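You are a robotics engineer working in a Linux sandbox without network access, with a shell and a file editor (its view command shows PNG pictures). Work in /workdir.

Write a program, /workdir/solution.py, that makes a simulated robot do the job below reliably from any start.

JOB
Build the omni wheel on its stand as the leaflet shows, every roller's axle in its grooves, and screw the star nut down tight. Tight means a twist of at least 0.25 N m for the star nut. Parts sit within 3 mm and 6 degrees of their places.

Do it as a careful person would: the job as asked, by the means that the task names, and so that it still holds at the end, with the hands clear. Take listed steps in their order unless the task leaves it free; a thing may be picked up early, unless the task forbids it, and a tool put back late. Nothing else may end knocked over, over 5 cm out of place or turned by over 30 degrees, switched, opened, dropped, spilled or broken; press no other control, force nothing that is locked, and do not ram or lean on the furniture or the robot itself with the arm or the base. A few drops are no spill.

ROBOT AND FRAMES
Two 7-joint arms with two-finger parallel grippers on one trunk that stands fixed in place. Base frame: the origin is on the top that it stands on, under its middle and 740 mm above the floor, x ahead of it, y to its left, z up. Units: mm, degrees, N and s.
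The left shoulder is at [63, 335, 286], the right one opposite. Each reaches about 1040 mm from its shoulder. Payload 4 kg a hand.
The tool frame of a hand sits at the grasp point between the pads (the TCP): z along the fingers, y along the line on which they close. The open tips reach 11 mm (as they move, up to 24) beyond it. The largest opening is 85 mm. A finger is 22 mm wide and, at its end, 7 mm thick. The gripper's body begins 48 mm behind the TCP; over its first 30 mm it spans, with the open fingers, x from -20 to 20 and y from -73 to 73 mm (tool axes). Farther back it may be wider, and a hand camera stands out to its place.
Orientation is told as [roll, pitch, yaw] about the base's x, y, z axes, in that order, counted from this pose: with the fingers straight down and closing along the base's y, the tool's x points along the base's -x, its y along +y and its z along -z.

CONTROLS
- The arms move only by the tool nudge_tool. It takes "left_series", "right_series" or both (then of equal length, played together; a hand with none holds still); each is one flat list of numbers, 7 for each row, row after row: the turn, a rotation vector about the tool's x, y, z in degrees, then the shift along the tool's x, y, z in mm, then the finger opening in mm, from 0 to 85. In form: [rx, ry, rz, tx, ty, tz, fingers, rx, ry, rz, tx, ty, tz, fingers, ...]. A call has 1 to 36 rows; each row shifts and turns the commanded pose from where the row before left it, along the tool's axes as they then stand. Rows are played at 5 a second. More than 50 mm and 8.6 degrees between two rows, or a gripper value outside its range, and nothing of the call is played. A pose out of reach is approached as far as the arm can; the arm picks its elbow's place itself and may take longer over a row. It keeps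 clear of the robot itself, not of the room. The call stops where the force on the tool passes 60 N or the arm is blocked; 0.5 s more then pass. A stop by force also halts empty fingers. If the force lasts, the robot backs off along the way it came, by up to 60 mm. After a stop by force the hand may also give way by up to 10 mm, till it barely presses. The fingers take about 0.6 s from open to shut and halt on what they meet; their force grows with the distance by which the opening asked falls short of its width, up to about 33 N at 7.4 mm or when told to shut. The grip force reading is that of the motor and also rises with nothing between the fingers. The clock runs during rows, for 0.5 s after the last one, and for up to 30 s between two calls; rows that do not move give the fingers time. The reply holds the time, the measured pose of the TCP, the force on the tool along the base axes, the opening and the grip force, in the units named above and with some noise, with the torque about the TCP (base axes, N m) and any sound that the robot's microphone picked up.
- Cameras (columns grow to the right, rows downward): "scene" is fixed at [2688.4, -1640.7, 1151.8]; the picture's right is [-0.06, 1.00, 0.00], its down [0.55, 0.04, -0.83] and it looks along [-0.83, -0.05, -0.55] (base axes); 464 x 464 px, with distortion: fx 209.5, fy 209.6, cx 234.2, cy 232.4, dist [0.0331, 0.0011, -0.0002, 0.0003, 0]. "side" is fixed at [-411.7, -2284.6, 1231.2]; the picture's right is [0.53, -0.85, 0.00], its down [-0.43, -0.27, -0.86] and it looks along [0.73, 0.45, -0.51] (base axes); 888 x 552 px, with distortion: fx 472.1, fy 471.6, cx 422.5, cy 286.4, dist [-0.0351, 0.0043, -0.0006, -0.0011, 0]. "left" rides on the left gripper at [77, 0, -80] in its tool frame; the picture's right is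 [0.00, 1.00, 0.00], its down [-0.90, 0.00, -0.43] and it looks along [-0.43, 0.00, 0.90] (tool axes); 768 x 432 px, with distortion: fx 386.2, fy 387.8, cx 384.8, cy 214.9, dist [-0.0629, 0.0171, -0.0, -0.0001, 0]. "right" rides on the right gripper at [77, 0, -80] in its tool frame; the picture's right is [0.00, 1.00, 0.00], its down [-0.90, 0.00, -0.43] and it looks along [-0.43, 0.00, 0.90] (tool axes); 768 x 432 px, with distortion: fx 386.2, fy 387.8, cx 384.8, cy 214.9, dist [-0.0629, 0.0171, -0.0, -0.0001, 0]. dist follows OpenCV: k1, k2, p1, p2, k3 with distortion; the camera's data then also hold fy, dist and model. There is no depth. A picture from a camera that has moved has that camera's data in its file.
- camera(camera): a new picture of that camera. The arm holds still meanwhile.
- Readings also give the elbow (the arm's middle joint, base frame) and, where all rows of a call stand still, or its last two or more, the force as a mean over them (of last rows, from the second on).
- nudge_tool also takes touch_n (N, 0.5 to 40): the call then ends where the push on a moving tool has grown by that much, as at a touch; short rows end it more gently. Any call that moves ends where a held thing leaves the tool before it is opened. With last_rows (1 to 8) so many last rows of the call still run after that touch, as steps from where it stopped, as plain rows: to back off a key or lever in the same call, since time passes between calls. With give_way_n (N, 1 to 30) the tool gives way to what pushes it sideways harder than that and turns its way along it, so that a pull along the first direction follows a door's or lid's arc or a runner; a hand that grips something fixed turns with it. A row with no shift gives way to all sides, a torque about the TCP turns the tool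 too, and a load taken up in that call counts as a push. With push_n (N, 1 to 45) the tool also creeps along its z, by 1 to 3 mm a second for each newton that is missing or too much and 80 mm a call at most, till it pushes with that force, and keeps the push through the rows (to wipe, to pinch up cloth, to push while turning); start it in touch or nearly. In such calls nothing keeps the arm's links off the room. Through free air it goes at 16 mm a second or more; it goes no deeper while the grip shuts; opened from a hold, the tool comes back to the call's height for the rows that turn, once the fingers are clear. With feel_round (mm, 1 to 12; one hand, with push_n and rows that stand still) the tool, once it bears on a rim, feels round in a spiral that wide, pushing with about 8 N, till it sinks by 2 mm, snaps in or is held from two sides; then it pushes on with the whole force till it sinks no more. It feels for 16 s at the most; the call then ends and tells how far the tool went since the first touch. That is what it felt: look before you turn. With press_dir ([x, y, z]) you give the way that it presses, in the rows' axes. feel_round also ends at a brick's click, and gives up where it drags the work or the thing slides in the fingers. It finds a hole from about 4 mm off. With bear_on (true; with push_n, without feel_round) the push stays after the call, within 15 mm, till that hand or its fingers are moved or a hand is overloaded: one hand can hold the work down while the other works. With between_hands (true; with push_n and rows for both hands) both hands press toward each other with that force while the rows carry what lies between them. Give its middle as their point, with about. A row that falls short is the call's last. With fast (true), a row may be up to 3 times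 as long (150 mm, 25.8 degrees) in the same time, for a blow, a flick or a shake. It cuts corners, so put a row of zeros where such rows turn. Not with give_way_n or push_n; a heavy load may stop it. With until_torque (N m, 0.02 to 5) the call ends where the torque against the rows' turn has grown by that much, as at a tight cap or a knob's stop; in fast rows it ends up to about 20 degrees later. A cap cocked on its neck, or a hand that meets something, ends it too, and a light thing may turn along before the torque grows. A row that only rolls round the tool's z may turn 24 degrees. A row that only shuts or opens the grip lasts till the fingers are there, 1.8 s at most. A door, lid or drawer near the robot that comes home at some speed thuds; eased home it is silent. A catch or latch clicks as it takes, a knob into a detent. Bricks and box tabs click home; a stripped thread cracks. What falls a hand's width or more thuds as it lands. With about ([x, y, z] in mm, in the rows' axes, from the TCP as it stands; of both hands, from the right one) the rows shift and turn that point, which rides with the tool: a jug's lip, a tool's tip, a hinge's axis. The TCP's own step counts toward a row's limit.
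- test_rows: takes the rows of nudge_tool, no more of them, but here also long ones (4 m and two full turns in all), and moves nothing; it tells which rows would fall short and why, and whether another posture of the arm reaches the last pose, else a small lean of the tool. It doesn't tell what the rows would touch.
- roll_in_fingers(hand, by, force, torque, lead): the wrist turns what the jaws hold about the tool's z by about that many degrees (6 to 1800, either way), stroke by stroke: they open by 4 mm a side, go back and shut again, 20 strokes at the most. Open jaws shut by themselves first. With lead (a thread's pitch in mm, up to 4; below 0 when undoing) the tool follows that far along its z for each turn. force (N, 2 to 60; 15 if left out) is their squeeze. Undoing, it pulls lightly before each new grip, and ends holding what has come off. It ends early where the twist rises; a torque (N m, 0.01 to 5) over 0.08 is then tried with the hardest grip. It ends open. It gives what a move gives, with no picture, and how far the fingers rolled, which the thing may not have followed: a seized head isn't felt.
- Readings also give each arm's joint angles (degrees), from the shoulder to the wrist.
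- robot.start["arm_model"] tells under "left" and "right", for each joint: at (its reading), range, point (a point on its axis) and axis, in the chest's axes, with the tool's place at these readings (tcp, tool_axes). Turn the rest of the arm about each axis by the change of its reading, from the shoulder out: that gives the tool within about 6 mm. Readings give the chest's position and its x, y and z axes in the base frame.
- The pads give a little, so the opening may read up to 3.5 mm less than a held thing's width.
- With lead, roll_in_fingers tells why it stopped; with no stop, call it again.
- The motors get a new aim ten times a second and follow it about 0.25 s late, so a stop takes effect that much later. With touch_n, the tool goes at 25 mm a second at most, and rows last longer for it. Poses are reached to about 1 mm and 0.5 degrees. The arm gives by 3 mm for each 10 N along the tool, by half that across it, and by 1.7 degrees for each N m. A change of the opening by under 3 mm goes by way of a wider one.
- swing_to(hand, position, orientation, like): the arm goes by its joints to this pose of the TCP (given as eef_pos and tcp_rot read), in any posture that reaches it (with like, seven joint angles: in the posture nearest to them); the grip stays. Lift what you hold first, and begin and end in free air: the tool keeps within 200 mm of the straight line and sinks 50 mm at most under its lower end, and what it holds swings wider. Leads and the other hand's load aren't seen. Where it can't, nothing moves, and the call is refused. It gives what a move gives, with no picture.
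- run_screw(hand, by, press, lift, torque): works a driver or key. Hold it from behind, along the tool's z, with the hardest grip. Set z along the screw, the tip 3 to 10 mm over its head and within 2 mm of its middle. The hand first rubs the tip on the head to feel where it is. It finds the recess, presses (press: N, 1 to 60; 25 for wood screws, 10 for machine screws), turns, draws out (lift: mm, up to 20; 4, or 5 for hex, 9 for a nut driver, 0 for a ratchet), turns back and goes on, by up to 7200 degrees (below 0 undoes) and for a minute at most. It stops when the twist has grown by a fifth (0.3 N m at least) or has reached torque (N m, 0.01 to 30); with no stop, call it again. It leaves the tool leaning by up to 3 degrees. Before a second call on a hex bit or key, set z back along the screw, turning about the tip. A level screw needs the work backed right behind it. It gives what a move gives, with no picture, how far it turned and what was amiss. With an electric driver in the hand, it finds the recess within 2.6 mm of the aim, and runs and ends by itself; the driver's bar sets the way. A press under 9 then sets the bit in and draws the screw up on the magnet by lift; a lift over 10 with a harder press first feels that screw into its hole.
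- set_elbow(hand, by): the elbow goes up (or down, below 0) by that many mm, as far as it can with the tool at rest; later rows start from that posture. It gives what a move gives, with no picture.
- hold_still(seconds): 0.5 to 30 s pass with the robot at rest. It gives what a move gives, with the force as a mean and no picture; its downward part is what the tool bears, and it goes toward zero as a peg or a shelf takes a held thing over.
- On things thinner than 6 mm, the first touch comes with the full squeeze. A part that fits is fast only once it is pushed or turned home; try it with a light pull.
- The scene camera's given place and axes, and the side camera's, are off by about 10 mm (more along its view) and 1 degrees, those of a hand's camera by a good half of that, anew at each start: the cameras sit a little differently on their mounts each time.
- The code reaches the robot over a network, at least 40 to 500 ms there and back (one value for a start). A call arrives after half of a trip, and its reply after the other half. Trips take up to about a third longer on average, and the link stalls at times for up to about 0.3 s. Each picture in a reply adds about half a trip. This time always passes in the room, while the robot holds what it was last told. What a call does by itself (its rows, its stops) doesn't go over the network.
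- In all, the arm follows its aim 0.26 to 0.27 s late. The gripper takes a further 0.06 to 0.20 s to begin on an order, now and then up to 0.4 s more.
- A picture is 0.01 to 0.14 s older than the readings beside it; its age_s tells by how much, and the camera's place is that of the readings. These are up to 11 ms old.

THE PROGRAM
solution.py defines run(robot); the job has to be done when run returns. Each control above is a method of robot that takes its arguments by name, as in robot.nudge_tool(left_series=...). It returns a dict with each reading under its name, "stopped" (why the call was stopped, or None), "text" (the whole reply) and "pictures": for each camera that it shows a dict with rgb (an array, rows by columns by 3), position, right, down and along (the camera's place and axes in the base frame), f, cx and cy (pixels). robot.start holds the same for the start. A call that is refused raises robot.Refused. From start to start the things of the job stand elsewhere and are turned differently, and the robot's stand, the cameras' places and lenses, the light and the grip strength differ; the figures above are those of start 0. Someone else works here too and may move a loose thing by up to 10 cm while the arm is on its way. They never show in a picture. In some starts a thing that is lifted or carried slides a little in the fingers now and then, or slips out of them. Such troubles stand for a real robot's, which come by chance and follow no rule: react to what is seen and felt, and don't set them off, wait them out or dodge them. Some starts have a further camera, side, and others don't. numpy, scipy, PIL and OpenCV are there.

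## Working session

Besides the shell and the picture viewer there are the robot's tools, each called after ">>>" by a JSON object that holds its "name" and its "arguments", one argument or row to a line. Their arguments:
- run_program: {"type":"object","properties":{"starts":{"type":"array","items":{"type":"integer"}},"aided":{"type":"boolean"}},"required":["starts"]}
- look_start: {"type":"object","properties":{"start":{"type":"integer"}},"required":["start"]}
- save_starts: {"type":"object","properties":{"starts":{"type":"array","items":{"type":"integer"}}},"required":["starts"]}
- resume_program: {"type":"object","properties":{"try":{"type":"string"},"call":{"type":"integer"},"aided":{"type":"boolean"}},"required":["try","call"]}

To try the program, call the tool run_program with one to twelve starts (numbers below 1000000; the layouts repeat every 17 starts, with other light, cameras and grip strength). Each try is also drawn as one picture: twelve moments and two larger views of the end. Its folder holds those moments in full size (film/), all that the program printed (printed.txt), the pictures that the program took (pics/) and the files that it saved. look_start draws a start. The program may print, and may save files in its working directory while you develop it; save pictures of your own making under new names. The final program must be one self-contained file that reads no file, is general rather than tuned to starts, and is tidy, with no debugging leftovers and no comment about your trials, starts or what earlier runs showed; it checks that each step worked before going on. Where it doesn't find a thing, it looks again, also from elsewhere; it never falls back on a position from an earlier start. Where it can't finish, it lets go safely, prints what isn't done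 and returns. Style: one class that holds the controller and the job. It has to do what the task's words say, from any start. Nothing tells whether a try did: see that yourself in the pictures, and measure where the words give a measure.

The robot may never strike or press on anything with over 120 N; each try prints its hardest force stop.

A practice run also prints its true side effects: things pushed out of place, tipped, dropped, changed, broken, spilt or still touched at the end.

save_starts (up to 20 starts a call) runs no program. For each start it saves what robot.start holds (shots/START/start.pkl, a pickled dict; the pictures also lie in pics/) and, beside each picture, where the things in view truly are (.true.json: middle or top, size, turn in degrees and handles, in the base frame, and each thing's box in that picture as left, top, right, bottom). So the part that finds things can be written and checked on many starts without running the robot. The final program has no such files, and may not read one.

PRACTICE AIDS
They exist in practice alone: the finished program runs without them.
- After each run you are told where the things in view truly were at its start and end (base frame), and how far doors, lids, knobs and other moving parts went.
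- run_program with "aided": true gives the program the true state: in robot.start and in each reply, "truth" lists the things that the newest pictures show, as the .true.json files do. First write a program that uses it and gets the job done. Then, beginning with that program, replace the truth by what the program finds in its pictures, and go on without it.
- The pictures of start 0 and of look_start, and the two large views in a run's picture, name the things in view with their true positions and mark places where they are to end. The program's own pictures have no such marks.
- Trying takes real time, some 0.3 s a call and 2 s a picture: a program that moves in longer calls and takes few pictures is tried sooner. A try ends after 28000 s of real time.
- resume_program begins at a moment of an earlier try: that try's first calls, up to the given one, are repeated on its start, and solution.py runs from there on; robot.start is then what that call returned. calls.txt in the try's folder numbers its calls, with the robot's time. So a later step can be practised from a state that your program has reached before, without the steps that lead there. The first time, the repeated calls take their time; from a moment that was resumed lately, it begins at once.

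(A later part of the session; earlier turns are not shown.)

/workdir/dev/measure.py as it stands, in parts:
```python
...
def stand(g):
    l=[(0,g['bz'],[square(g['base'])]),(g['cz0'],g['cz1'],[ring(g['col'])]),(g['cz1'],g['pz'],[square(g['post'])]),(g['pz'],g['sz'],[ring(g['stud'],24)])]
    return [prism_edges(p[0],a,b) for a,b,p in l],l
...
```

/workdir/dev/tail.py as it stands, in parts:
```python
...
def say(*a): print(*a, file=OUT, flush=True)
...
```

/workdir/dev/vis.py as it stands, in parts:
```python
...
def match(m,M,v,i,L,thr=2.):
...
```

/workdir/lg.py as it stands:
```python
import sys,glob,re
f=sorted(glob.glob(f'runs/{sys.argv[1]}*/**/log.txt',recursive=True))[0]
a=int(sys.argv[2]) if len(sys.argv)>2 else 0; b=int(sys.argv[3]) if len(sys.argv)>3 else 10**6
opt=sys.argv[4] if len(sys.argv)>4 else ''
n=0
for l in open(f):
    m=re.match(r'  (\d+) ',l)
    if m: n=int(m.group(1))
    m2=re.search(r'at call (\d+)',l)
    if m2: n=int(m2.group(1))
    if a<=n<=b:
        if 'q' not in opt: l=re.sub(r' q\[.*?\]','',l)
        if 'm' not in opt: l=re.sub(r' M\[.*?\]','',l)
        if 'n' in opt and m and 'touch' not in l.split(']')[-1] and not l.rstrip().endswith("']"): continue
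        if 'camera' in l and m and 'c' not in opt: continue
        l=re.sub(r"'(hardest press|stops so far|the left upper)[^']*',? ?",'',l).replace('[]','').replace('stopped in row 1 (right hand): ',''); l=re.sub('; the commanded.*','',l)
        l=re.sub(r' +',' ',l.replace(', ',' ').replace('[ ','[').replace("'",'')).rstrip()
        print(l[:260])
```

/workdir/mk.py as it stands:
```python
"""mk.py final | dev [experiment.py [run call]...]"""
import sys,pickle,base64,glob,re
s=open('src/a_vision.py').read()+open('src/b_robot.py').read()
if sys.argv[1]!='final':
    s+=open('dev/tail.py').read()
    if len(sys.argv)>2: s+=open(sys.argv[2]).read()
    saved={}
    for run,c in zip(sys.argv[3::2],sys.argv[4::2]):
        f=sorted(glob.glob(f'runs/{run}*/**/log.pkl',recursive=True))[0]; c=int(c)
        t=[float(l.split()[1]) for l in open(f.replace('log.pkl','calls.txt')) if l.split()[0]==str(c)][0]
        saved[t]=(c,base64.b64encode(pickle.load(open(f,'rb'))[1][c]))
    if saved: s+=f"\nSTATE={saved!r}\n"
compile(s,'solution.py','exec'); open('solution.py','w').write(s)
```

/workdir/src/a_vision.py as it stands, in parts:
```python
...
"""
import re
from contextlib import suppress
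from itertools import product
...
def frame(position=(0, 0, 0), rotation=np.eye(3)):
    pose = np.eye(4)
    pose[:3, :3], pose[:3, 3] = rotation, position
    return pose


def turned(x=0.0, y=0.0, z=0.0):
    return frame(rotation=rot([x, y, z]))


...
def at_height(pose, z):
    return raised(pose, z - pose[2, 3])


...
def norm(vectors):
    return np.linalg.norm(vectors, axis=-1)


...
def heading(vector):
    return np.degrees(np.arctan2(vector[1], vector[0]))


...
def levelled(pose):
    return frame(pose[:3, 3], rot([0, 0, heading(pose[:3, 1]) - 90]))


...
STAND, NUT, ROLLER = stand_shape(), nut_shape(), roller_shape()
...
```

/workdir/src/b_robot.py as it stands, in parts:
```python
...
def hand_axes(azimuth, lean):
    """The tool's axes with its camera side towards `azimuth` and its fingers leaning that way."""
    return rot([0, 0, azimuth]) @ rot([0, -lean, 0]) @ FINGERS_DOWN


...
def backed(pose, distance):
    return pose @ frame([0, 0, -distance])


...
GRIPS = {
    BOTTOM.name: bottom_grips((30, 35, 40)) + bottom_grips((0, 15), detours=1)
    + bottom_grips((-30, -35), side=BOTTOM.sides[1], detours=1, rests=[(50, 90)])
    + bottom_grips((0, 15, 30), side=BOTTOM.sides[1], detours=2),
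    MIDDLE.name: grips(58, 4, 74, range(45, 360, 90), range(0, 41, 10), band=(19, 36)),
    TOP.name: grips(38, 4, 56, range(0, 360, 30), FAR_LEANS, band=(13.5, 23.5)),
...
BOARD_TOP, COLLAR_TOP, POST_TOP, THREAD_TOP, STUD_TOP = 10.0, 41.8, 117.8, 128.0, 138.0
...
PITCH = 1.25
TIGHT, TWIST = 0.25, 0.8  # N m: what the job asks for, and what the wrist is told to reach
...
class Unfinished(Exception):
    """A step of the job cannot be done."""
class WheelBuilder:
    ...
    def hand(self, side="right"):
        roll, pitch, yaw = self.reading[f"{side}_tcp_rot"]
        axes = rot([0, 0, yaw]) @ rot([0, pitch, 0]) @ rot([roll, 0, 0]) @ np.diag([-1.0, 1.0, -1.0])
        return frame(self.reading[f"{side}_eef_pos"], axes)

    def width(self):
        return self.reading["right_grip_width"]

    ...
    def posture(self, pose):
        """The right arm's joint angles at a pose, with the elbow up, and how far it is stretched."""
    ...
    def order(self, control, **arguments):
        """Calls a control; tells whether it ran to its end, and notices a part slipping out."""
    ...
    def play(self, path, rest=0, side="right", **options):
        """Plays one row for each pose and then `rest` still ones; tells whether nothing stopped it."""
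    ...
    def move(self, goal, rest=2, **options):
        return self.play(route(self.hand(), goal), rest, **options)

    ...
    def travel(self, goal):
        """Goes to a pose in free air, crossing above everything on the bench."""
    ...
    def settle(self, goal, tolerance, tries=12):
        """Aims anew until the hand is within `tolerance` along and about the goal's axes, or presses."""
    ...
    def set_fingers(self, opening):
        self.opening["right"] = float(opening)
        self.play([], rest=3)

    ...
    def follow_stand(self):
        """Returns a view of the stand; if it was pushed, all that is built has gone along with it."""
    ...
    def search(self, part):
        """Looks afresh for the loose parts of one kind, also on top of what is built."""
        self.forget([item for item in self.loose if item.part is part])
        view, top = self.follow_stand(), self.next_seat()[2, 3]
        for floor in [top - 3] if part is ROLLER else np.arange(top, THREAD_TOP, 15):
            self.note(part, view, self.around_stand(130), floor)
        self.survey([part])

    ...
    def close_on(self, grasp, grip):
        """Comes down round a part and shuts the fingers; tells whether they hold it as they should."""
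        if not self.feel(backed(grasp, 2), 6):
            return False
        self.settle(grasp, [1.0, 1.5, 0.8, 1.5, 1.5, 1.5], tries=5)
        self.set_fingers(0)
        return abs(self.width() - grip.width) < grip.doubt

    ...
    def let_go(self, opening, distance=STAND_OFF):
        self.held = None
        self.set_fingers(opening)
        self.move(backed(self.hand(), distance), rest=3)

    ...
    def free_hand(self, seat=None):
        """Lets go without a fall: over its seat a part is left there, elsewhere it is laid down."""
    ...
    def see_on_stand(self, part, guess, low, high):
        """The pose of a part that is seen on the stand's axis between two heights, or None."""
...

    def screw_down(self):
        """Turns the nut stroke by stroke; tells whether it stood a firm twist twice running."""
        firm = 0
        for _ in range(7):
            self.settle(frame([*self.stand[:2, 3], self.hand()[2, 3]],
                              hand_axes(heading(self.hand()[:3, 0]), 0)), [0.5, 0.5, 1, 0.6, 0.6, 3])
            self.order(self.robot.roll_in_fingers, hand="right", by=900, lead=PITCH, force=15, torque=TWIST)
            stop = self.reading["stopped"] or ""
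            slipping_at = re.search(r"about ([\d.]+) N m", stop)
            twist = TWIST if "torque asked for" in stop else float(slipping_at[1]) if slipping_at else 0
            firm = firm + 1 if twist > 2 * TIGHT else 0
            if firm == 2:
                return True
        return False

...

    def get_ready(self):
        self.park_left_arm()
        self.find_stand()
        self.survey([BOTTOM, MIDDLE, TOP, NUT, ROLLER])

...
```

```bash
cd /workdir && for s in 84 75; do n=$(grep "^tighten_nut" runs/030_start$s/log.txt | head -1 | sed 's/.*call //'); python3 lg.py 030_start$s $n 999 qm | grep -v "^ fit" | cut -c1-250; echo; done
```

```text
tighten_nut at call 419
 420 swing0 t807.3 [517.1 -184.7 224.9] [-0.1 -0.2 -47.1] F[0.4 0.9 -0.2] M[0.01 0.02 -0.01] w58.9 q[16 27 -2 86 1 66 114]
 421 nudge4 t808.8 [517.3 -184.5 196.1] [0.3 0.2 -47.1] F[0.8 0.3 0.1] M[0.0 0.0 0.02] w58.9 q[17 29 0 90 0 62 116]
 422 nudge1 {touch_n: 6} t810.9 [516.7 -185.8 160.1] [-0.1 -0.2 -47.1] F[0.2 -0.5 -0.1] M[-0.02 0.02 -0.02] w58.9 q[17 31 0 93 1 56 115]
 423 nudge2 t811.9 [517.0 -184.6 157.7] [-0.1 -0.2 -47.1] F[0.2 -0.3 -1.1] M[0.02 0.02 0.0] w58.9 q[17 32 -1 93 1 56 115]
 424 nudge3 t813.3 [517.1 -184.5 157.8] [0.0 -0.2 -47.1] F[0.7 -0.9 -0.1] M[0.04 -0.02 0.02] w39.9 q[17 32 -1 93 1 56 115]
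 425 nudge16 {push_n: 4 until_torque: 0.3} t818.8 [517.1 -184.9 157.2] [-0.1 -0.1 132.8] F[-1.9 -1.2 4.5] M[-0.06 0.03 0.05] w39.9 q[44 36 42 94 -27 61 -41]
 426 nudge3 t821.0 [517.1 -184.9 157.2] [0.0 -0.1 132.8] F[-0.7 -0.5 0.3] M[-0.01 -0.03 0.01] w56.0 q[44 36 42 94 -27 60 -41]
 427 nudge17 t825.0 [517.7 -184.4 154.5] [0.0 -0.1 -107.1] F[-0.7 0.1 -0.5] M[0.02 0.03 -0.01] w56.0 q[24 32 9 93 -6 56 61]
 428 nudge2 t826.0 [516.6 -185.8 154.4] [-0.1 -0.1 -107.2] F[-0.5 0.2 0.6] M[0.01 -0.01 0.01] w56.0 q[24 32 9 93 -6 55 61]
 429 nudge2 t827.1 [517.5 -184.6 154.4] [-0.1 -0.1 -107.2] F[-1.1 -0.1 0.5] M[-0.01 0.03 -0.02] w56.0 q[24 32 9 93 -6 56 60]
 430 roll_0 {hand: right by: 900 lead: 1.25 force: 15 torque: 0.8} t891.4 [517.3 -184.8 151.0] [-0.1 -0.8 72.8] F[-0.6 0.5 -0.3] M[-0.04 0.0 -0.05] w59.8 q[39 34 34 95 -23 57 -105] [fingers rolled: 900.0 strokes: 6]
 431 nudge2 t892.4 [517.3 -184.7 151.0] [-0.3 -0.3 72.8] F[-0.3 0.2 0.4] M[0.02 -0.01 0.0] w56.2 q[39 34 34 95 -22 57 -105]
 432 roll_0 {hand: right by: 900 lead: 1.25 force: 15 torque: 0.8} t955.2 [516.7 -184.8 148.2] [0.4 -0.3 -7.2] F[-0.1 -0.6 0.3] M[-0.01 0.02 -0.03] w60.0 q[49 40 52 96 -35 62 -174] [fingers rolled: 800.0 strokes: 5]
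 433 nudge2 t956.3 [516.8 -184.8 148.2] [0.4 -0.3 -7.2] F[0.3 0.0 0.0] M[0.0 0.0 -0.02] w56.2 q[50 40 54 95 -36 63 -173]
 434 nudge2 t957.3 [516.8 -184.8 147.9] [0.2 0.2 -7.3] F[0.5 -0.4 0.2] M[-0.03 -0.02 -0.04] w56.2 q[51 41 56 95 -38 64 -172]
 435 roll_0 {hand: right by: 900 lead: 1.25 force: 15 torque: 0.8} t1007.1 [516.7 -184.3 146.2] [0.1 -0.5 135.9] F[0.3 -0.5 0.6] M[0.01 0.0 -0.02] w60.0 q[27 33 15 94 -10 55 -52] the twist at the wrist rose to the torque asked for [fingers rolled: 31
 436 nudge2 t1008.2 [518.0 -185.4 146.2] [0.1 -0.5 135.9] F[0.0 -0.6 -0.3] M[0.04 -0.02 0.01] w55.9 q[27 33 15 94 -10 55 -52]
 437 nudge2 t1009.2 [516.6 -184.3 146.3] [0.0 0.2 136.0] F[0.5 0.1 -0.6] M[0.0 0.01 0.02] w55.9 q[28 33 15 94 -10 54 -53]
 438 nudge2 t1010.2 [516.7 -184.3 146.4] [0.0 0.2 136.0] F[-0.1 0.6 -0.3] M[0.03 0.03 0.01] w55.9 q[28 33 15 94 -10 54 -53]
 439 nudge2 t1011.2 [517.5 -184.3 146.2] [0.0 0.2 136.0] F[0.3 0.0 -0.1] M[0.0 -0.02 0.01] w55.9 q[28 33 15 94 -10 54 -53]
 440 roll_0 {hand: right by: 900 lead: 1.25 force: 15 torque: 0.8} t1054.5 [513.5 -220.3 147.2] [-0.8 0.9 115.0] F[0.6 1.4 0.4] M[-0.01 -0.01 0.02] w0.0 q[30 31 24 98 -14 53 -66] the grip shut on nothing [fingers rolled: 239.0 strokes: 3 stopped: the
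 441 nudge2 t1055.5 [518.6 -198.3 146.9] [-0.1 0.8 114.1] F[-1.0 -13.4 0.3] M[-0.05 -0.03 -0.25] w56.6 q[32 33 24 95 -15 55 -69]
 442 roll_0 {hand: right by: 900 lead: 1.25 force: 15 torque: 0.8} t1058.2 [522.3 -204.5 146.8] [-0.2 0.6 114.6] F[-0.1 -1.6 -0.5] M[0.0 0.03 0.04] w0.2 q[31 33 23 95 -15 55 -68] the jaws are shut and hold nothing [fingers rolled: 0.0 strokes: 0 stop
 443 nudge2 t1059.2 [517.9 -186.6 148.4] [-0.4 0.6 114.5] F[0.4 -1.9 0.4] M[0.01 -0.01 -0.03] w56.3 q[33 33 24 95 -15 55 -70]
 444 nudge2 t1060.2 [518.3 -185.7 147.1] [0.1 0.4 114.5] F[-0.4 -0.1 0.4] M[-0.04 -0.01 0.0] w56.3 q[33 34 23 94 -15 56 -70]
 445 nudge2 t1061.2 [517.1 -185.8 147.0] [0.0 -0.1 114.5] F[0.2 -0.2 -0.2] M[-0.03 -0.01 0.01] w56.3 q[32 33 23 94 -15 55 -69]
 446 nudge2 t1062.2 [517.1 -185.9 145.9] [0.0 -0.1 114.5] F[0.7 1.1 0.2] M[-0.01 0.0 0.0] w56.3 q[32 33 23 94 -15 55 -69]
 447 nudge2 t1063.2 [516.9 -184.7 146.3] [0.0 -0.1 114.5] F[0.0 1.0 -0.2] M[0.02 -0.06 0.0] w56.3 q[32 33 23 94 -15 55 -70]
 448 roll_0 {hand: right by: 900 lead: 1.25 force: 15 torque: 0.8} t1118.7 [522.2 -138.5 153.3] [0.8 0.1 102.1] F[0.2 0.1 -0.9] M[0.0 0.0 0.01] w0.0 q[38 36 25 88 -16 60 -86] the grip shut on nothing [fingers rolled: 271.0 strokes: 5 stopped: the gri
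 449 nudge3 t1120.6 [520.3 -174.0 156.0] [0.3 -0.1 102.2] F[4.5 9.0 0.8] M[0.02 0.06 -0.08] w60.2 q[34 34 25 92 -16 58 -82]
 450 roll_0 {hand: right by: 900 lead: 1.25 force: 15 torque: 0.8} t1124.2 [524.3 -143.0 159.1] [-0.8 -0.6 101.8] F[2.3 1.5 2.4] M[0.05 -0.06 0.05] w0.0 q[37 34 25 90 -17 58 -86] the jaws are shut and hold nothing [fingers rolled: 0.0 strokes: 0 stop
let_go [60] at call 450
 451 nudge3 t1126.0 [523.6 -143.1 158.3] [-0.8 -0.7 101.9] F[-0.3 -0.9 -0.2] M[-0.01 0.03 0.0] w61.0 q[37 34 25 90 -17 58 -85]
 452 nudge6 t1127.8 [522.1 -144.0 242.6] [-0.8 -0.7 101.9] F[-0.7 0.3 0.1] M[-0.02 0.02 -0.01] w61.0 q[38 29 26 82 -14 71 -88]
see_on_stand [star nut np.float64(115.25) 138.0] at call 452
 454 swing0 t1132.7 [523.6 -184.8 265.6] [0.1 24.8 180.0] F[1.0 -0.1 -0.4] M[0.02 0.0 0.01] w61.0 q[26 12 3 107 14 39 -32]
 455 nudge4 t1134.1 [523.5 -185.8 266.8] [0.0 25.3 179.9] F[0.9 -1.2 -0.3] M[0.03 0.0 -0.01] w85.3 q[26 12 3 107 15 39 -33]
!! see_on_stand -> None (call 456)
!! Unfinished the star nut is not tight on the plate (call 456)
free_hand at call 456

tighten_nut at call 386
 387 swing0 t731.2 [491.0 -84.2 224.8] [-0.2 -0.1 -33.5] F[0.3 -0.7 0.1] M[0.01 0.0 0.01] w58.1 q[28 29 -2 83 1 68 116]
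 388 nudge4 t732.7 [491.1 -84.1 196.6] [0.3 0.1 -34.0] F[-0.3 -0.1 0.0] M[0.0 0.03 -0.01] w58.1 q[28 31 -3 86 1 63 115]
 389 nudge1 {touch_n: 6} t734.9 [490.6 -85.1 158.5] [0.2 0.2 -33.5] F[0.1 1.0 0.2] M[-0.03 -0.05 -0.01] w58.1 q[27 33 -3 89 2 57 116]
 390 nudge2 t735.9 [491.1 -84.3 157.6] [-0.3 0.0 -33.5] F[0.2 0.7 -0.4] M[0.04 0.01 0.01] w58.1 q[28 34 -3 89 2 58 115]
 391 nudge2 t737.0 [491.1 -84.3 157.8] [-0.3 0.0 -33.5] F[1.2 -0.2 -0.5] M[0.01 0.01 -0.01] w58.1 q[28 34 -3 89 2 58 115]
 392 nudge2 t738.1 [490.1 -84.2 156.7] [0.2 0.2 -34.1] F[0.2 -1.4 -1.3] M[0.0 0.01 0.01] w58.1 q[28 33 -3 90 2 57 115]
 393 nudge3 t739.5 [490.3 -83.8 156.8] [0.2 0.1 -34.1] F[2.2 2.2 0.3] M[0.2 -0.04 -0.02] w40.0 q[28 33 -3 90 2 57 115]
 394 nudge16 {push_n: 4 until_torque: 0.3} t745.0 [491.2 -84.3 156.4] [-0.1 0.4 146.2] F[1.2 1.1 2.9] M[-0.01 0.04 0.0] w40.0 q[54 37 39 91 -26 61 -42]
 395 nudge3 t746.7 [490.1 -84.3 154.2] [-0.1 0.4 146.1] F[0.4 0.0 -0.4] M[0.01 0.0 0.0] w55.9 q[54 37 39 91 -26 61 -42]
 396 nudge17 t750.8 [490.3 -84.7 153.7] [0.3 0.0 -93.9] F[-0.4 -0.3 0.1] M[-0.01 0.01 0.02] w55.9 q[34 33 7 90 -4 56 60]
 397 nudge2 t751.8 [490.1 -84.5 153.5] [-0.2 0.1 -93.9] F[0.9 -0.4 -0.3] M[0.0 0.02 -0.01] w55.9 q[34 34 6 90 -4 57 60]
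 398 nudge2 t752.9 [490.6 -83.7 154.0] [-0.2 0.1 -93.9] F[-0.3 -0.3 -1.0] M[-0.01 0.01 0.0] w55.9 q[34 34 6 90 -4 57 60]
 399 nudge2 t754.0 [490.1 -84.8 154.0] [0.3 0.0 -93.9] F[-0.5 0.3 -0.4] M[-0.02 -0.01 0.0] w55.9 q[34 33 7 90 -4 56 60]
 400 nudge2 t755.0 [491.2 -84.8 153.9] [0.3 0.0 -93.9] F[-0.1 1.0 0.0] M[-0.01 -0.02 0.01] w55.9 q[34 33 7 90 -4 56 60]
 401 roll_0 {hand: right by: 900 lead: 1.25 force: 15 torque: 0.8} t818.9 [491.0 -84.3 150.9] [0.4 0.0 86.0] F[-0.2 -0.5 0.4] M[0.02 -0.02 -0.02] w60.0 q[48 36 30 90 -20 60 -106] [fingers rolled: 900.0 strokes: 6]
 402 roll_0 {hand: right by: 900 lead: 1.25 force: 15 torque: 0.8} t882.1 [490.7 -84.2 148.9] [-0.3 0.4 6.2] F[-0.8 0.3 -0.8] M[-0.02 0.02 0.02] w60.0 q[58 41 49 91 -33 64 -176] [fingers rolled: 800.0 strokes: 5]
 403 roll_0 {hand: right by: 900 lead: 1.25 force: 15 torque: 0.8} t922.3 [491.0 -83.5 147.9] [0.3 -0.4 96.2] F[0.0 -0.3 -0.5] M[-0.01 -0.02 0.01] w59.1 q[44 35 23 90 -16 58 -100] the twist at the wrist rose to the torque asked for [fingers rolled: 3
 404 nudge2 t923.3 [491.0 -84.5 147.9] [0.3 -0.4 96.2] F[-0.6 0.4 0.0] M[-0.02 0.02 0.0] w56.2 q[44 35 23 91 -16 58 -99]
 405 roll_0 {hand: right by: 900 lead: 1.25 force: 15 torque: 0.8} t986.7 [469.0 -103.3 162.7] [1.2 0.0 -82.6] F[0.4 0.5 0.4] M[0.04 -0.04 0.01] w0.1 q[12 32 -25 95 16 55 54] the grip shut on nothing [fingers rolled: 360.0 strokes: 3 stopped: the gri
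 406 nudge2 t987.8 [488.9 -87.0 162.2] [0.8 0.1 -82.6] F[-0.1 0.5 -0.6] M[0.0 0.01 0.02] w56.0 q[14 35 -25 90 17 58 54]
 407 nudge2 t988.8 [490.5 -84.8 162.4] [0.3 0.0 -82.6] F[1.1 0.2 -0.6] M[-0.05 -0.01 -0.02] w56.0 q[14 35 -25 89 17 59 54]
 408 roll_0 {hand: right by: 900 lead: 1.25 force: 15 torque: 0.8} t991.3 [490.4 -85.1 162.8] [0.5 0.0 -82.6] F[0.4 0.4 0.5] M[0.0 0.01 0.01] w0.1 q[14 35 -25 89 17 59 54] the jaws are shut and hold nothing [fingers rolled: 0.0 strokes: 0 stopped: th
 409 nudge2 t992.4 [490.2 -84.6 162.5] [0.0 0.2 -82.6] F[-1.0 0.9 -0.7] M[0.03 -0.01 0.02] w56.4 q[14 36 -25 88 16 60 54]
 410 nudge2 t993.4 [490.2 -84.7 162.7] [0.1 0.2 -82.6] F[-0.4 -1.0 -0.4] M[0.01 0.01 0.01] w56.4 q[14 36 -25 88 16 59 54]
 411 nudge2 t994.5 [490.4 -83.7 162.5] [-0.2 -0.2 -82.6] F[-0.5 0.9 0.0] M[-0.02 -0.01 -0.01] w56.4 q[14 36 -25 88 17 60 54]
 412 nudge2 t995.6 [490.5 -83.7 162.6] [-0.2 -0.2 -82.6] F[-0.2 -0.1 -0.7] M[0.02 0.01 0.01] w56.4 q[14 36 -25 88 17 60 54]
 413 nudge2 t996.6 [491.4 -85.1 162.9] [0.1 0.2 -82.6] F[0.5 -0.4 0.4] M[-0.03 0.01 0.01] w56.4 q[14 36 -25 88 16 60 54]
 414 nudge2 t997.7 [491.4 -85.1 162.8] [0.1 0.2 -82.6] F[0.2 -0.2 0.5] M[0.01 0.02 0.01] w56.4 q[14 36 -25 88 16 60 54]
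 415 nudge2 t998.8 [490.6 -84.8 162.9] [0.1 0.2 -82.6] F[0.0 -0.7 0.6] M[0.01 0.03 -0.01] w56.4 q[14 36 -25 88 16 59 54]
 416 roll_0 {hand: right by: 900 lead: 1.25 force: 15 torque: 0.8} t1001.2 [490.9 -84.4 163.0] [0.0 -0.1 -82.6] F[-0.7 -0.1 -1.0] M[0.03 -0.02 0.02] w0.1 q[14 36 -25 88 17 60 54] the jaws are shut and hold nothing [fingers rolled: 0.0 strokes: 0 stop
 417 roll_0 {hand: right by: 900 lead: 1.25 force: 15 torque: 0.8} t1003.4 [490.9 -84.4 163.0] [0.0 -0.1 -82.6] F[-0.1 0.1 0.4] M[0.01 -0.01 -0.01] w0.1 q[14 36 -25 88 17 60 54] the jaws are shut and hold nothing [fingers rolled: 0.0 strokes: 0 stopp
let_go [60] at call 417
 418 nudge3 t1005.2 [490.8 -84.3 162.9] [-0.1 -0.1 -82.6] F[-1.0 0.2 -0.9] M[0.01 -0.01 0.01] w59.8 q[14 36 -25 88 16 60 54]
 419 nudge6 t1007.1 [490.8 -85.0 248.6] [-0.1 -0.1 -82.6] F[-1.2 -0.5 -0.1] M[0.01 -0.01 -0.02] w59.8 q[14 31 -26 80 14 73 56]
see_on_stand [star nut np.float64(115.25) 138.0] at call 419
 421 swing0 t1013.0 [490.6 -84.0 224.5] [-0.1 0.0 -20.2] F[0.2 -0.5 -0.6] M[0.01 0.01 0.01] w59.8 q[30 29 1 83 0 68 131]
 422 nudge4 t1014.4 [490.5 -83.9 188.3] [-0.1 0.0 -20.2] F[-0.6 0.5 -0.4] M[0.01 0.02 -0.04] w58.3 q[30 31 0 87 0 62 130]
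 423 nudge1 {touch_n: 6} t1016.7 [491.1 -84.4 148.9] [-0.1 0.0 -20.2] F[0.1 -0.5 -0.1] M[-0.01 0.01 0.0] w58.3 q[30 34 0 90 0 56 130]
 424 nudge2 t1017.7 [490.9 -84.4 148.1] [-0.1 0.0 -20.2] F[-0.7 0.1 -0.4] M[0.01 0.02 -0.03] w58.3 q[30 34 0 90 0 56 130]
 425 nudge3 t1019.2 [491.1 -84.1 148.1] [0.3 0.0 -20.2] F[0.5 1.2 -0.3] M[0.44 -0.17 -0.01] w40.1 q[29 34 0 90 0 56 130]
 426 nudge16 {push_n: 4 until_torque: 0.3} t1020.1 [491.2 -84.2 148.0] [0.4 0.0 -20.8] F[1.4 1.2 0.2] M[0.4 -0.32 0.11] w40.1 q[29 34 -1 90 0 55 130] the torque grew by the amount asked
 427 nudge3 t1021.7 [491.3 -84.2 148.0] [0.4 -0.1 -20.7] F[0.2 -1.5 -0.7] M[0.05 0.0 0.01] w56.2 q[29 34 -1 90 0 55 130]
 428 nudge17 t1025.8 [490.3 -84.4 148.3] [-0.2 -0.4 83.4] F[1.0 0.8 0.1] M[-0.02 0.02 0.01] w56.2 q[-2 88 -118 89 88 118 176] [right hand out of reach approached as far as the arm can: row 14 (row 14: joint 6 7 at its end (1 is at the shoulder); shor
 429 nudge2 t1026.8 [489.9 -84.0 148.5] [-0.3 -0.3 83.4] F[0.2 -0.1 -0.4] M[-0.02 0.01 0.01] w56.2 q[-2 88 -118 89 88 118 176]
 430 nudge2 t1027.9 [490.2 -83.2 148.1] [-0.2 0.0 83.1] F[-0.7 0.1 -1.2] M[0.0 -0.01 -0.01] w56.2 q[-2 88 -118 89 88 118 175]
 431 nudge2 t1029.1 [489.7 -84.8 148.1] [-0.2 0.0 83.1] F[-1.1 0.0 -0.3] M[0.02 -0.04 -0.01] w56.2 q[-2 88 -118 89 88 118 175]
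 432 nudge2 t1030.3 [489.7 -84.8 148.2] [-0.2 0.0 83.1] F[-0.9 0.1 0.9] M[-0.03 -0.02 0.0] w56.2 q[-2 88 -118 89 88 118 175]
 433 nudge2 t1031.4 [489.7 -84.8 148.2] [-0.2 0.0 83.1] F[0.6 -0.1 0.4] M[-0.03 0.01 0.01] w56.2 q[-2 88 -118 89 88 118 175]
 434 nudge2 t1032.4 [489.7 -84.8 148.2] [-0.2 0.0 83.1] F[0.4 -0.7 -1.1] M[-0.03 -0.01 -0.03] w56.2 q[-2 88 -118 89 88 118 175]
 435 nudge2 t1033.6 [488.6 -84.3 148.1] [-0.2 0.0 83.1] F[-0.1 -0.4 0.2] M[0.0 0.0 0.02] w56.2 q[-2 88 -118 89 88 118 175]
 436 nudge2 t1034.5 [488.6 -84.3 148.0] [-0.2 0.0 83.1] F[0.6 0.1 -0.1] M[0.01 -0.02 -0.01] w56.2 q[-2 88 -118 89 88 118 175] [right hand out of reach approached as far as the arm can: row 1 (row 1: joint 6 7 at its end (1 is at the shoulder); short 
 437 nudge2 t1035.7 [489.7 -84.5 148.1] [-0.2 0.0 83.1] F[1.1 -1.0 0.2] M[-0.01 0.0 -0.02] w56.2 q[-2 88 -118 89 88 118 175]
 438 nudge2 t1036.9 [489.7 -84.5 148.1] [-0.2 0.0 83.1] F[0.2 0.3 -0.7] M[0.0 -0.02 0.02] w56.2 q[-2 88 -118 89 88 118 175]
 439 nudge2 t1038.0 [489.7 -84.5 148.1] [-0.2 0.0 83.1] F[0.3 0.3 -0.6] M[0.03 -0.02 0.01] w56.2 q[-2 88 -118 89 88 118 175]
 440 nudge2 t1039.0 [489.7 -84.5 148.1] [-0.2 0.0 83.1] F[-0.4 -0.2 0.9] M[-0.05 0.02 0.0] w56.2 q[-2 88 -118 89 88 118 175]
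 441 roll_0 {hand: right by: 900 lead: 1.25 force: 15 torque: 0.8} t1072.9 [490.5 -83.7 148.4] [-0.2 0.1 -94.6] F[0.3 -0.3 -0.8] M[0.01 0.03 0.01] w65.3 q[7 40 -37 89 26 60 34] the twist at the wrist rose to the torque asked for [fingers rolled: 333.
 442 nudge2 t1074.0 [490.5 -83.7 148.4] [-0.2 0.1 -94.6] F[-0.4 -0.1 0.2] M[-0.03 0.0 -0.02] w56.5 q[7 40 -37 89 26 60 34]
 443 nudge2 t1075.0 [490.5 -83.7 148.4] [-0.2 0.1 -94.6] F[-0.1 0.9 -0.4] M[0.02 -0.02 0.01] w56.5 q[7 40 -37 89 26 60 34]
 444 nudge2 t1076.1 [491.5 -85.2 148.9] [-0.2 0.1 -94.6] F[0.8 1.5 0.3] M[0.01 0.02 0.0] w56.5 q[7 40 -37 89 26 60 34]
 445 nudge2 t1077.1 [490.3 -84.7 148.9] [0.3 0.0 -94.6] F[-0.3 0.0 -0.1] M[0.0 0.0 -0.01] w56.5 q[7 40 -37 90 27 60 34]
 446 roll_0 {hand: right by: 900 lead: 1.25 force: 15 torque: 0.8} t1107.9 [516.9 -66.9 147.7] [0.9 -0.6 65.2] F[-0.2 0.3 0.6] M[-0.06 0.03 -0.01] w0.0 q[48 40 32 84 -24 63 -126] the grip shut on nothing [fingers rolled: 221.0 strokes: 2 stopped: the
 447 nudge2 t1108.9 [492.1 -73.8 147.1] [0.1 -1.1 65.1] F[0.2 12.7 -1.2] M[0.16 -0.06 -0.4] w57.0 q[50 37 32 91 -23 58 -126]
 448 roll_0 {hand: right by: 900 lead: 1.25 force: 15 torque: 0.8} t1123.5 [489.6 -67.3 144.7] [0.7 -0.7 51.6] F[0.0 0.0 -0.5] M[0.03 -0.01 0.01] w0.0 q[52 38 36 90 -26 60 -138] the grip shut on nothing [fingers rolled: 11.0 strokes: 1 stopped: the g
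 449 nudge2 t1124.6 [489.7 -82.1 145.7] [0.2 -0.5 51.7] F[0.0 -0.2 -0.3] M[-0.01 0.02 0.03] w55.9 q[52 37 36 92 -25 59 -137]
 450 nudge2 t1125.6 [490.6 -83.3 145.5] [0.3 -0.3 51.8] F[-2.7 -0.5 -0.6] M[0.01 0.06 0.0] w56.9 q[52 37 36 91 -25 59 -136]
 451 nudge2 t1126.7 [490.7 -83.7 144.9] [0.3 0.1 51.2] F[-2.0 1.8 2.3] M[0.08 0.02 -0.04] w56.9 q[52 38 36 91 -25 60 -137]
 452 roll_0 {hand: right by: 900 lead: 1.25 force: 15 torque: 0.8} t1141.4 [494.7 -72.0 143.7] [0.7 -0.1 30.0] F[-0.4 -0.5 0.4] M[-0.02 -0.01 -0.02] w0.1 q[55 40 41 90 -30 62 -156] the grip shut on nothing [fingers rolled: 20.0 strokes: 1 stopped: th
 453 nudge2 t1142.5 [491.2 -83.0 143.6] [0.6 -0.2 30.1] F[0.7 0.0 -0.2] M[-0.05 -0.02 0.01] w56.3 q[54 39 41 92 -29 61 -155]
 454 nudge2 t1143.5 [491.1 -83.8 143.1] [0.2 0.2 30.1] F[0.6 -0.3 -0.5] M[0.01 0.03 0.01] w56.3 q[55 39 42 91 -29 61 -155]
 455 nudge2 t1144.6 [491.1 -84.4 144.4] [-0.1 -0.1 30.1] F[0.8 0.6 -0.1] M[-0.01 0.03 0.01] w56.3 q[55 39 42 92 -29 60 -155]
 456 roll_0 {hand: right by: 900 lead: 1.25 force: 15 torque: 0.8} t1201.5 [502.4 -89.2 150.5] [-1.0 1.0 -165.7] F[-0.2 -0.8 -0.6] M[0.0 -0.03 -0.03] w84.9 q[27 34 -2 90 0 55 -14] it turns too hard or the strokes slip at about 0.27 N m [fingers rolle
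 457 nudge2 t1202.6 [491.6 -85.1 150.5] [-0.3 0.7 -165.8] F[-0.2 -0.1 0.4] M[-0.01 0.01 0.04] w56.3 q[28 34 -2 91 1 55 -16]
 458 nudge2 t1203.7 [491.6 -84.3 150.0] [-0.2 -0.1 -165.7] F[0.3 0.0 -0.4] M[-0.02 0.02 -0.01] w56.3 q[28 34 -2 90 1 56 -16]
 459 nudge2 t1204.7 [491.7 -84.4 150.1] [-0.2 -0.1 -165.8] F[-0.1 -0.4 -0.3] M[0.03 0.0 -0.04] w56.3 q[28 34 -2 90 1 56 -16]
 460 nudge2 t1205.8 [491.7 -84.4 150.1] [-0.2 -0.1 -165.8] F[0.3 0.4 -0.1] M[-0.02 0.03 0.01] w56.3 q[28 34 -2 90 1 56 -16]
 461 nudge2 t1206.8 [490.7 -85.4 151.2] [0.1 0.4 -165.7] F[0.0 0.1 -0.4] M[-0.01 0.0 -0.01] w56.3 q[29 34 -1 90 1 56 -16]
 462 nudge2 t1207.9 [490.9 -84.7 150.2] [-0.2 -0.1 -165.7] F[-0.1 0.4 -0.4] M[-0.01 -0.02 0.04] w56.3 q[28 34 -2 90 1 56 -16]
 463 roll_0 {hand: right by: 900 lead: 1.25 force: 15 torque: 0.8} t1226.2 [503.9 -120.3 151.4] [-0.2 0.8 92.5] F[-0.1 0.5 -0.3] M[0.02 0.0 -0.03] w0.0 q[42 35 26 92 -16 58 -99] the grip shut on nothing [fingers rolled: 72.0 strokes: 2 stopped: the g
 464 nudge2 t1227.2 [492.3 -87.2 152.3] [-0.2 0.6 92.6] F[0.4 -0.1 3.3] M[0.25 0.1 -0.03] w58.4 q[45 35 25 90 -16 58 -103]
 465 nudge2 t1228.4 [492.5 -87.6 152.7] [0.4 0.3 92.4] F[0.6 -1.3 2.9] M[0.01 0.06 0.02] w58.4 q[45 35 25 90 -16 59 -103]
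 466 nudge2 t1230.0 [490.4 -83.3 152.3] [0.1 0.1 92.3] F[1.2 -1.1 3.3] M[0.01 0.06 0.01] w59.0 q[45 35 25 90 -16 58 -103]
 467 nudge2 t1231.0 [490.4 -83.3 152.1] [0.2 0.1 92.3] F[-0.2 -1.1 4.3] M[0.02 0.05 0.01] w59.0 q[45 35 25 90 -16 58 -103]
 468 nudge2 t1232.1 [490.0 -83.1 151.9] [-0.2 0.2 92.8] F[-0.5 -0.2 4.7] M[-0.01 0.11 0.02] w59.2 q[46 35 25 91 -16 58 -103]
 469 nudge2 t1233.1 [490.2 -83.3 151.8] [0.0 -0.1 92.6] F[-0.5 -0.1 5.2] M[-0.03 0.1 -0.05] w59.2 q[45 35 25 91 -17 58 -103]
 470 nudge2 t1234.2 [490.6 -83.7 152.0] [0.0 -0.1 92.7] F[-2.2 2.3 4.6] M[-0.01 0.11 -0.05] w59.2 q[45 35 25 90 -17 58 -103]
 471 nudge2 t1235.3 [490.2 -84.0 151.3] [0.1 -0.2 92.7] F[-2.3 2.8 5.2] M[-0.01 0.18 -0.08] w59.7 q[45 35 25 91 -17 58 -103]
 472 roll_0 {hand: right by: 900 lead: 1.25 force: 15 torque: 0.8} t1238.6 [490.6 -84.7 162.6] [-0.3 -0.1 92.2] F[-0.4 -0.7 0.3] M[0.01 0.0 0.03] w0.0 q[46 34 25 90 -16 59 -104] the jaws are shut and hold nothing [fingers rolled: 0.0 strokes: 0 stopp
let_go [60] at call 472
 473 nudge3 t1240.5 [490.5 -85.0 162.6] [-0.3 -0.1 92.2] F[0.2 0.8 -0.2] M[0.01 0.04 0.0] w60.3 q[45 34 25 90 -16 59 -104]
 474 nudge6 t1242.3 [489.2 -85.8 247.4] [-0.3 -0.1 92.2] F[-0.7 -0.1 -0.9] M[0.01 0.0 -0.02] w60.3 q[46 29 27 82 -13 72 -106]
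see_on_stand [star nut np.float64(115.25) 138.0] at call 474
 476 swing0 t1247.2 [497.5 -84.8 266.5] [-0.1 25.0 179.8] F[0.0 0.4 -0.2] M[-0.02 0.04 0.0] w60.3 q[40 16 2 102 21 45 -51]
 477 nudge4 t1248.7 [495.9 -84.6 265.0] [0.0 24.9 -179.7] F[-0.4 0.1 -0.3] M[0.0 -0.03 0.02] w85.3 q[40 16 2 102 21 44 -51]
!! see_on_stand -> None (call 478)
!! Unfinished the star nut is not tight on the plate (call 478)
free_hand at call 478
```

```bash
cd /workdir && cat > dev/t4.py <<'EOF'
import glob,re,ast,sys,numpy as np
for f in sorted(glob.glob('runs/*/log.txt')):
    if int(f.split('/')[1][:3])<int(sys.argv[1]): continue
    row=[]; prev=None
    for l in open(f):
        m=re.match(r'  (\d+) (\w+) (\{.*?\})? *t([\d.]+) (\[.*?\]) (\[.*?\]) F(\[.*?\]) M(\[.*?\]) w([\d.]+) q(\[.*?\])(.*)',l)
        if not m: continue
        p=np.array(ast.literal_eval(m.group(5)))
        if m.group(2).startswith('roll'):
            r=m.group(11); rolled=re.search(r'rolled: ([\d.]+)',r); st=re.search(r'strokes: (\d+)',r); tq=re.search(r"'torque': ([\d.]+)",m.group(3))
            why='T' if 'torque asked' in r else 'slip'+re.search(r'about ([\d.]+)',r)[1] if 'about' in r else 'NOTHING' if 'nothing' in r else '' if 'stopped' not in r else r[:40]
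            if why: row.append(f"{why}({tq[1] if tq else ''}) {float(rolled[1]):.0f}/{st[1]} d{np.linalg.norm((p-prev)[:2]):.0f}")
        prev=p
    if row: print(f.split('/')[1],' | '.join(row[:4]))
EOF
python3 dev/t4.py 0
```

```text
012_start0 T(0.45) 564/6 d0 | T(0.45) 1/2 d1 | T(0.45) 1/2 d0
013_start19 T(0.45) 423/5 d1 | T(0.45) 0/2 d0
013_start21 T(0.45) 394/5 d0 | T(0.45) 1/2 d0
013_start22 T(0.45) 397/5 d0 | T(0.45) 1/2 d0
013_start24 T(0.45) 423/5 d1 | T(0.45) 1/2 d0
013_start25 T(0.45) 423/5 d0 | T(0.45) 1/2 d0
013_start30 T(0.45) 398/5 d0 | T(0.45) 1/2 d0
015_start34 T(0.45) 295/4 d0 | T(0.45) 1/2 d1
015_start35 T(0.45) 295/4 d0 | T(0.45) 0/2 d0
015_start37 T(0.45) 275/4 d0 | T(0.45) 1/2 d1
015_start39 T(0.45) 294/4 d0 | T(0.45) 1/2 d0
015_start40 T(0.45) 295/4 d0 | T(0.45) 0/2 d0
015_start44 T(0.45) 295/4 d1 | T(0.45) 1/2 d0
015_start45 T(0.45) 269/4 d1 | T(0.45) 1/2 d1
015_start46 T(0.45) 269/4 d1 | T(0.45) 1/2 d0
015_start48 T(0.45) 269/4 d1 | T(0.45) 1/2 d0
015_start49 T(0.45) 294/4 d1 | T(0.45) 1/2 d0
015_start50 T(0.45) 295/4 d1 | T(0.45) 1/2 d1
018_start49 T(0.45) 0/2 d1 | T(0.6) 9/2 d1 | T(0.8) 1/2 d1 | slip1.23(1.3) 50/3 d0
019_start10 T(0.8) 320/4 d0 | T(0.8) 0/2 d1
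019_start12 T(0.8) 269/4 d1 | T(0.8) 1/2 d0
019_start13 T(0.8) 294/4 d1 | T(0.8) 60/3 d1
019_start4 T(0.8) 294/4 d1 | T(0.8) 1/2 d1
019_start5 T(0.8) 294/4 d1 | T(0.8) 1/2 d1
023_start51 T(0.8) 320/4 d1 | T(0.8) 1/2 d1
023_start53 T(0.8) 320/4 d0 | T(0.8) 1/2 d0
023_start55 T(0.8) 326/4 d1 | T(0.8) 1/2 d0
023_start57 T(0.8) 320/4 d1 | T(0.8) 1/2 d0
023_start58 T(0.8) 319/4 d1 | T(0.8) 1/2 d1
023_start59 T(0.8) 320/4 d2 | T(0.8) 0/2 d0
023_start60 T(0.8) 320/4 d1 | T(0.8) 152/4 d0
023_start62 T(0.8) 269/4 d1 | T(0.8) 1/2 d0
023_start64 T(0.8) 285/4 d1 | T(0.8) 1/2 d0
023_start66 T(0.8) 294/4 d0 | T(0.8) 1/2 d0
023_start67 T(0.8) 319/4 d0 | T(0.8) 0/2 d0
024_start4 T(0.8) 320/4 d1 | T(0.8) 1/2 d1
024_start5 T(0.8) 294/4 d1 | T(0.8) 1/2 d1
029_start68 T(0.8) 320/5 d1 | slip0.65(0.8) 570/5 d5
029_start69 T(0.8) 320/4 d1 | T(0.8) 0/2 d0
029_start70 T(0.8) 326/4 d1 | T(0.8) 0/2 d0
029_start71 T(0.8) 269/4 d1 | T(0.8) 0/2 d1
029_start73 T(0.8) 294/4 d1 | T(0.8) 1/2 d0
029_start74 T(0.8) 320/4 d0 | T(0.8) 216/8 d2
029_start78 T(0.8) 319/4 d0 | T(0.8) 1/2 d0
029_start80 T(0.8) 269/4 d1 | T(0.8) 1/2 d0
029_start82 T(0.8) 284/4 d1 | T(0.8) 1/2 d0
029_start83 T(0.8) 295/4 d1 | T(0.8) 1/2 d1
030_start69 T(0.8) 320/4 d0 | T(0.8) 0/2 d0
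030_start72 T(0.8) 294/4 d1 | T(0.8) 1/2 d1
030_start75 T(0.8) 325/4 d1 | NOTHING(0.8) 360/3 d29 | NOTHING(0.8) 0/0 d0 | NOTHING(0.8) 0/0 d0
030_start76 T(0.8) 321/4 d1 | T(0.8) 1/2 d0
030_start77 T(0.8) 320/4 d1 | T(0.8) 1/2 d0
030_start79 T(0.8) 269/4 d0 | T(0.8) 0/2 d0
030_start80 T(0.8) 269/4 d1 | T(0.8) 1/2 d1
030_start81 T(0.8) 294/4 d0 | T(0.8) 1/2 d1
030_start84 T(0.8) 319/5 d1 | NOTHING(0.8) 239/3 d36 | NOTHING(0.8) 0/0 d7 | NOTHING(0.8) 271/5 d47
030_start85 T(0.8) 320/4 d1 | T(0.8) 0/2 d1
030_start86 T(0.8) 320/4 d0 | T(0.8) 154/8 d1
030_start89 T(0.8) 328/5 d1 | T(0.8) 60/3 d1
```

```bash
cd /workdir && cp src/b_robot.py dev/b_robot_v6.py && python3 - <<'EOF'
s=open('src/b_robot.py').read()
a=s.index('    def screw_down(self):'); b=s.index('    def get_ready(self):')
s=s[:a]+'''    def grip_nut(self, nut):
        """Takes the nut on the stud from straight above, with the wrist wound back for a long stroke."""
        upright = levelled(frame([*self.stand[:2, 3], nut[2, 3]], nut[:3, :3]))
        grip = min((grip for grip in GRIPS[NUT.name] if grip.lean == 0),
                   key=lambda grip: abs(self.posture(upright @ grip.pose)[0][6] - 115))
        self.opening["right"] = grip.opening
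        self.travel(backed(upright @ grip.pose, 40))
        return self.close_on(upright @ grip.pose, grip)

    def screw_down(self):
        """Starts the thread under a light push, then turns the nut until the twist rises."""
        if self.play([self.hand() @ turned(z=angle) for angle in range(12, 181, 12)], rest=1,
                     push_n=4, until_torque=0.3):
            self.set_fingers(56)
            self.move(self.hand() @ turned(z=-120))
        for _ in range(6):
            self.opening["right"] = 56.0
            self.settle(frame([*self.stand[:2, 3], self.hand()[2, 3]],
                              hand_axes(heading(self.hand()[:3, 0]), 0)), [0.5, 0.5, 1, 0.6, 0.6, 3])
            if not self.order(self.robot.roll_in_fingers, hand="right", by=900, lead=PITCH, torque=TWIST):
                return

    def stands_twist(self):
        """Whether the gripped nut stands twice the twist that counts as tight."""
        self.play([self.hand() @ turned(z=angle) for angle in range(1, 31)], until_torque=2 * TIGHT)
        return "torque grew" in (self.reading["stopped"] or "")

    def see_nut(self, home):
        for _ in range(2):
            nut = self.see_on_stand(NUT, at_height(self.stand, home + 1), home - 4, STUD_TOP)
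            if nut is not None:
                return nut
            self.follow_stand()
        raise Unfinished("the star nut is not seen on the stud")

    def tighten_nut(self):
        """Screws the nut down until it is seen on the plate and proves tight in a fresh grip."""
        nut, home = self.built.pop().pose, self.built[-1].top
        for _ in range(5):
            if self.grip_nut(nut):
                if nut[2, 3] < home + 4 and self.stands_twist():
                    self.let_go(60)
                    return
                self.screw_down()
            self.let_go(60 if self.width() > 3 else 0)
            nut = self.see_nut(home)
        raise Unfinished("the star nut is not tight on the plate")

'''+s[b:]
open('src/b_robot.py','w').write(s)
v=open('src/a_vision.py').read().replace('import re\n',''); open('src/a_vision.py','w').write(v)
EOF
grep -n "re\.\(search\|match\)" src/*.py; grep -h "fit star nut" runs/030*/log.txt | awk '{print}' >/dev/null; python3 - <<'EOF'
import glob,re
# height at which the tight nut was seen, against home=119.25
for f in sorted(glob.glob('/workdir/runs/0[23][039]*/log.txt')):
    t=open(f).read()
    if 'tighten_nut' not in t: continue
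    t=t[t.rindex('see_on_stand ['):]
    r=[(float(m[2]),float(m[1].split()[2])) for m in re.finditer(r'fit star nut \[(.*?)\].* s([\d.]+)',t)]
    print(max(r) if r else None,end=' ')
EOF
cat > dev/e8.py <<'EOF'
def main(b):
    _t = WheelBuilder.stands_twist
    def stands_twist(self):
        r = _t(self); say('stands', r)
        for k in range(8):
            self.play([self.hand() @ turned(z=1.5)], rest=3)
        return r
    WheelBuilder.stands_twist = stands_twist
    b.tighten_nut(); b.free_hand()
EOF
python3 mk.py dev dev/e8.py 030_start84 419 030_start75 386
```

```text
(0.87, 119.4) (0.87, 119.4) (0.82, 118.8) (0.82, 118.6) (0.84, 118.6) (0.91, 118.7) (0.83, 120.2) (0.86, 118.7) (0.84, 118.5) (0.82, 118.6) (0.87, 119.1) (0.94, 118.2) (0.88, 119.2) (0.86, 118.8) (0.82, 118.0) (0.86, 118.4) (0.88, 118.9) (0.93, 119.0) (0.82, 118.4) (0.9, 118.7) (0.91, 118.7) (0.88, 119.3) (0.87, 119.5) (0.4, 119.9) (0.91, 119.5) (0.87, 119.3) (0.9, 118.8) (0.81, 118.5) (0.85, 118.7) (0.39, 120.8) (0.83, 118.5) (0.88, 119.7) (0.92, 119.3) 
```

>>> {"name": "resume_program", "arguments": {
  "try": "030_start75",
  "call": 386
}}

```text
start 75: the program ran to its end; ended at 961 s after 35 calls; force stops 0; side effects: none; picture: runs/031_start75/film.png
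truly, at the start (base frame, mm): wheel stand middle [491.0, -84.0, 69.0], turned 176.0 degrees; rubber roller middle [230.0, -128.0, 29.0], turned -7.0 degrees; rubber roller middle [223.0, -188.0, 29.0], turned -7.0 degrees; rubber roller middle [215.0, -247.0, 29.0], turned -7.0 degrees; rubber roller middle [207.0, -307.0, 29.0], turned -7.0 degrees; rubber roller middle [331.0, -141.0, 29.0], turned -7.0 degrees; rubber roller middle [324.0, -201.0, 29.0], turned -7.0 degrees; rubber roller middle [316.0, -260.0, 29.0], turned -7.0 degrees; rubber roller middle [309.0, -320.0, 29.0], turned -7.0 degrees; wheel plate middle [505.0, -312.0, 9.0], turned -83.0 degrees; wheel plate middle [749.0, -89.0, 28.0], turned 17.0 degrees; wheel plate middle [704.0, -280.0, 22.0], turned 148.0 degrees; star nut middle [883.0, -288.0, 20.0], turned 36.0 degrees; omni wheel leaflet middle [470.0, 149.0, 133.0], turned 9.0 degrees; omni wheel parts board middle [269.0, -223.0, 16.0], turned -7.0 degrees
truly, at the end (base frame, mm): wheel stand middle [491.0, -84.0, 69.0], turned 175.0 degrees; rubber roller middle [461.0, -50.0, 92.0], turned -140.0 degrees; rubber roller middle [455.0, -114.0, 92.0], turned -50.0 degrees; rubber roller middle [520.0, -119.0, 92.0], turned 40.0 degrees; rubber roller middle [526.0, -55.0, 92.0], turned 130.0 degrees; rubber roller middle [487.0, -130.0, 56.0], turned -5.0 degrees; rubber roller middle [495.0, -38.0, 56.0], turned 175.0 degrees; rubber roller middle [445.0, -81.0, 56.0], turned -95.0 degrees; rubber roller middle [537.0, -88.0, 56.0], turned 85.0 degrees; wheel plate middle [491.0, -84.0, 51.0], turned -95.0 degrees; wheel plate middle [491.0, -84.0, 78.0], turned -5.0 degrees; wheel plate middle [491.0, -84.0, 108.0], turned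 176.0 degrees; star nut middle [491.0, -84.0, 129.0], turned 40.0 degrees; omni wheel leaflet middle [470.0, 149.0, 133.0], turned 9.0 degrees; omni wheel parts board middle [269.0, -223.0, 16.0], turned -7.0 degrees; omni wheel parts board middle [780.0, -185.0, 5.0], turned -5.0 degrees
truly, parts that move: brown mailer left lid wing turns from 90 (shut) to 0 (open) degrees: 0 at the start, 0 to 0 on the way, 0 at the end
calls 421 real 636 cpu 1
```

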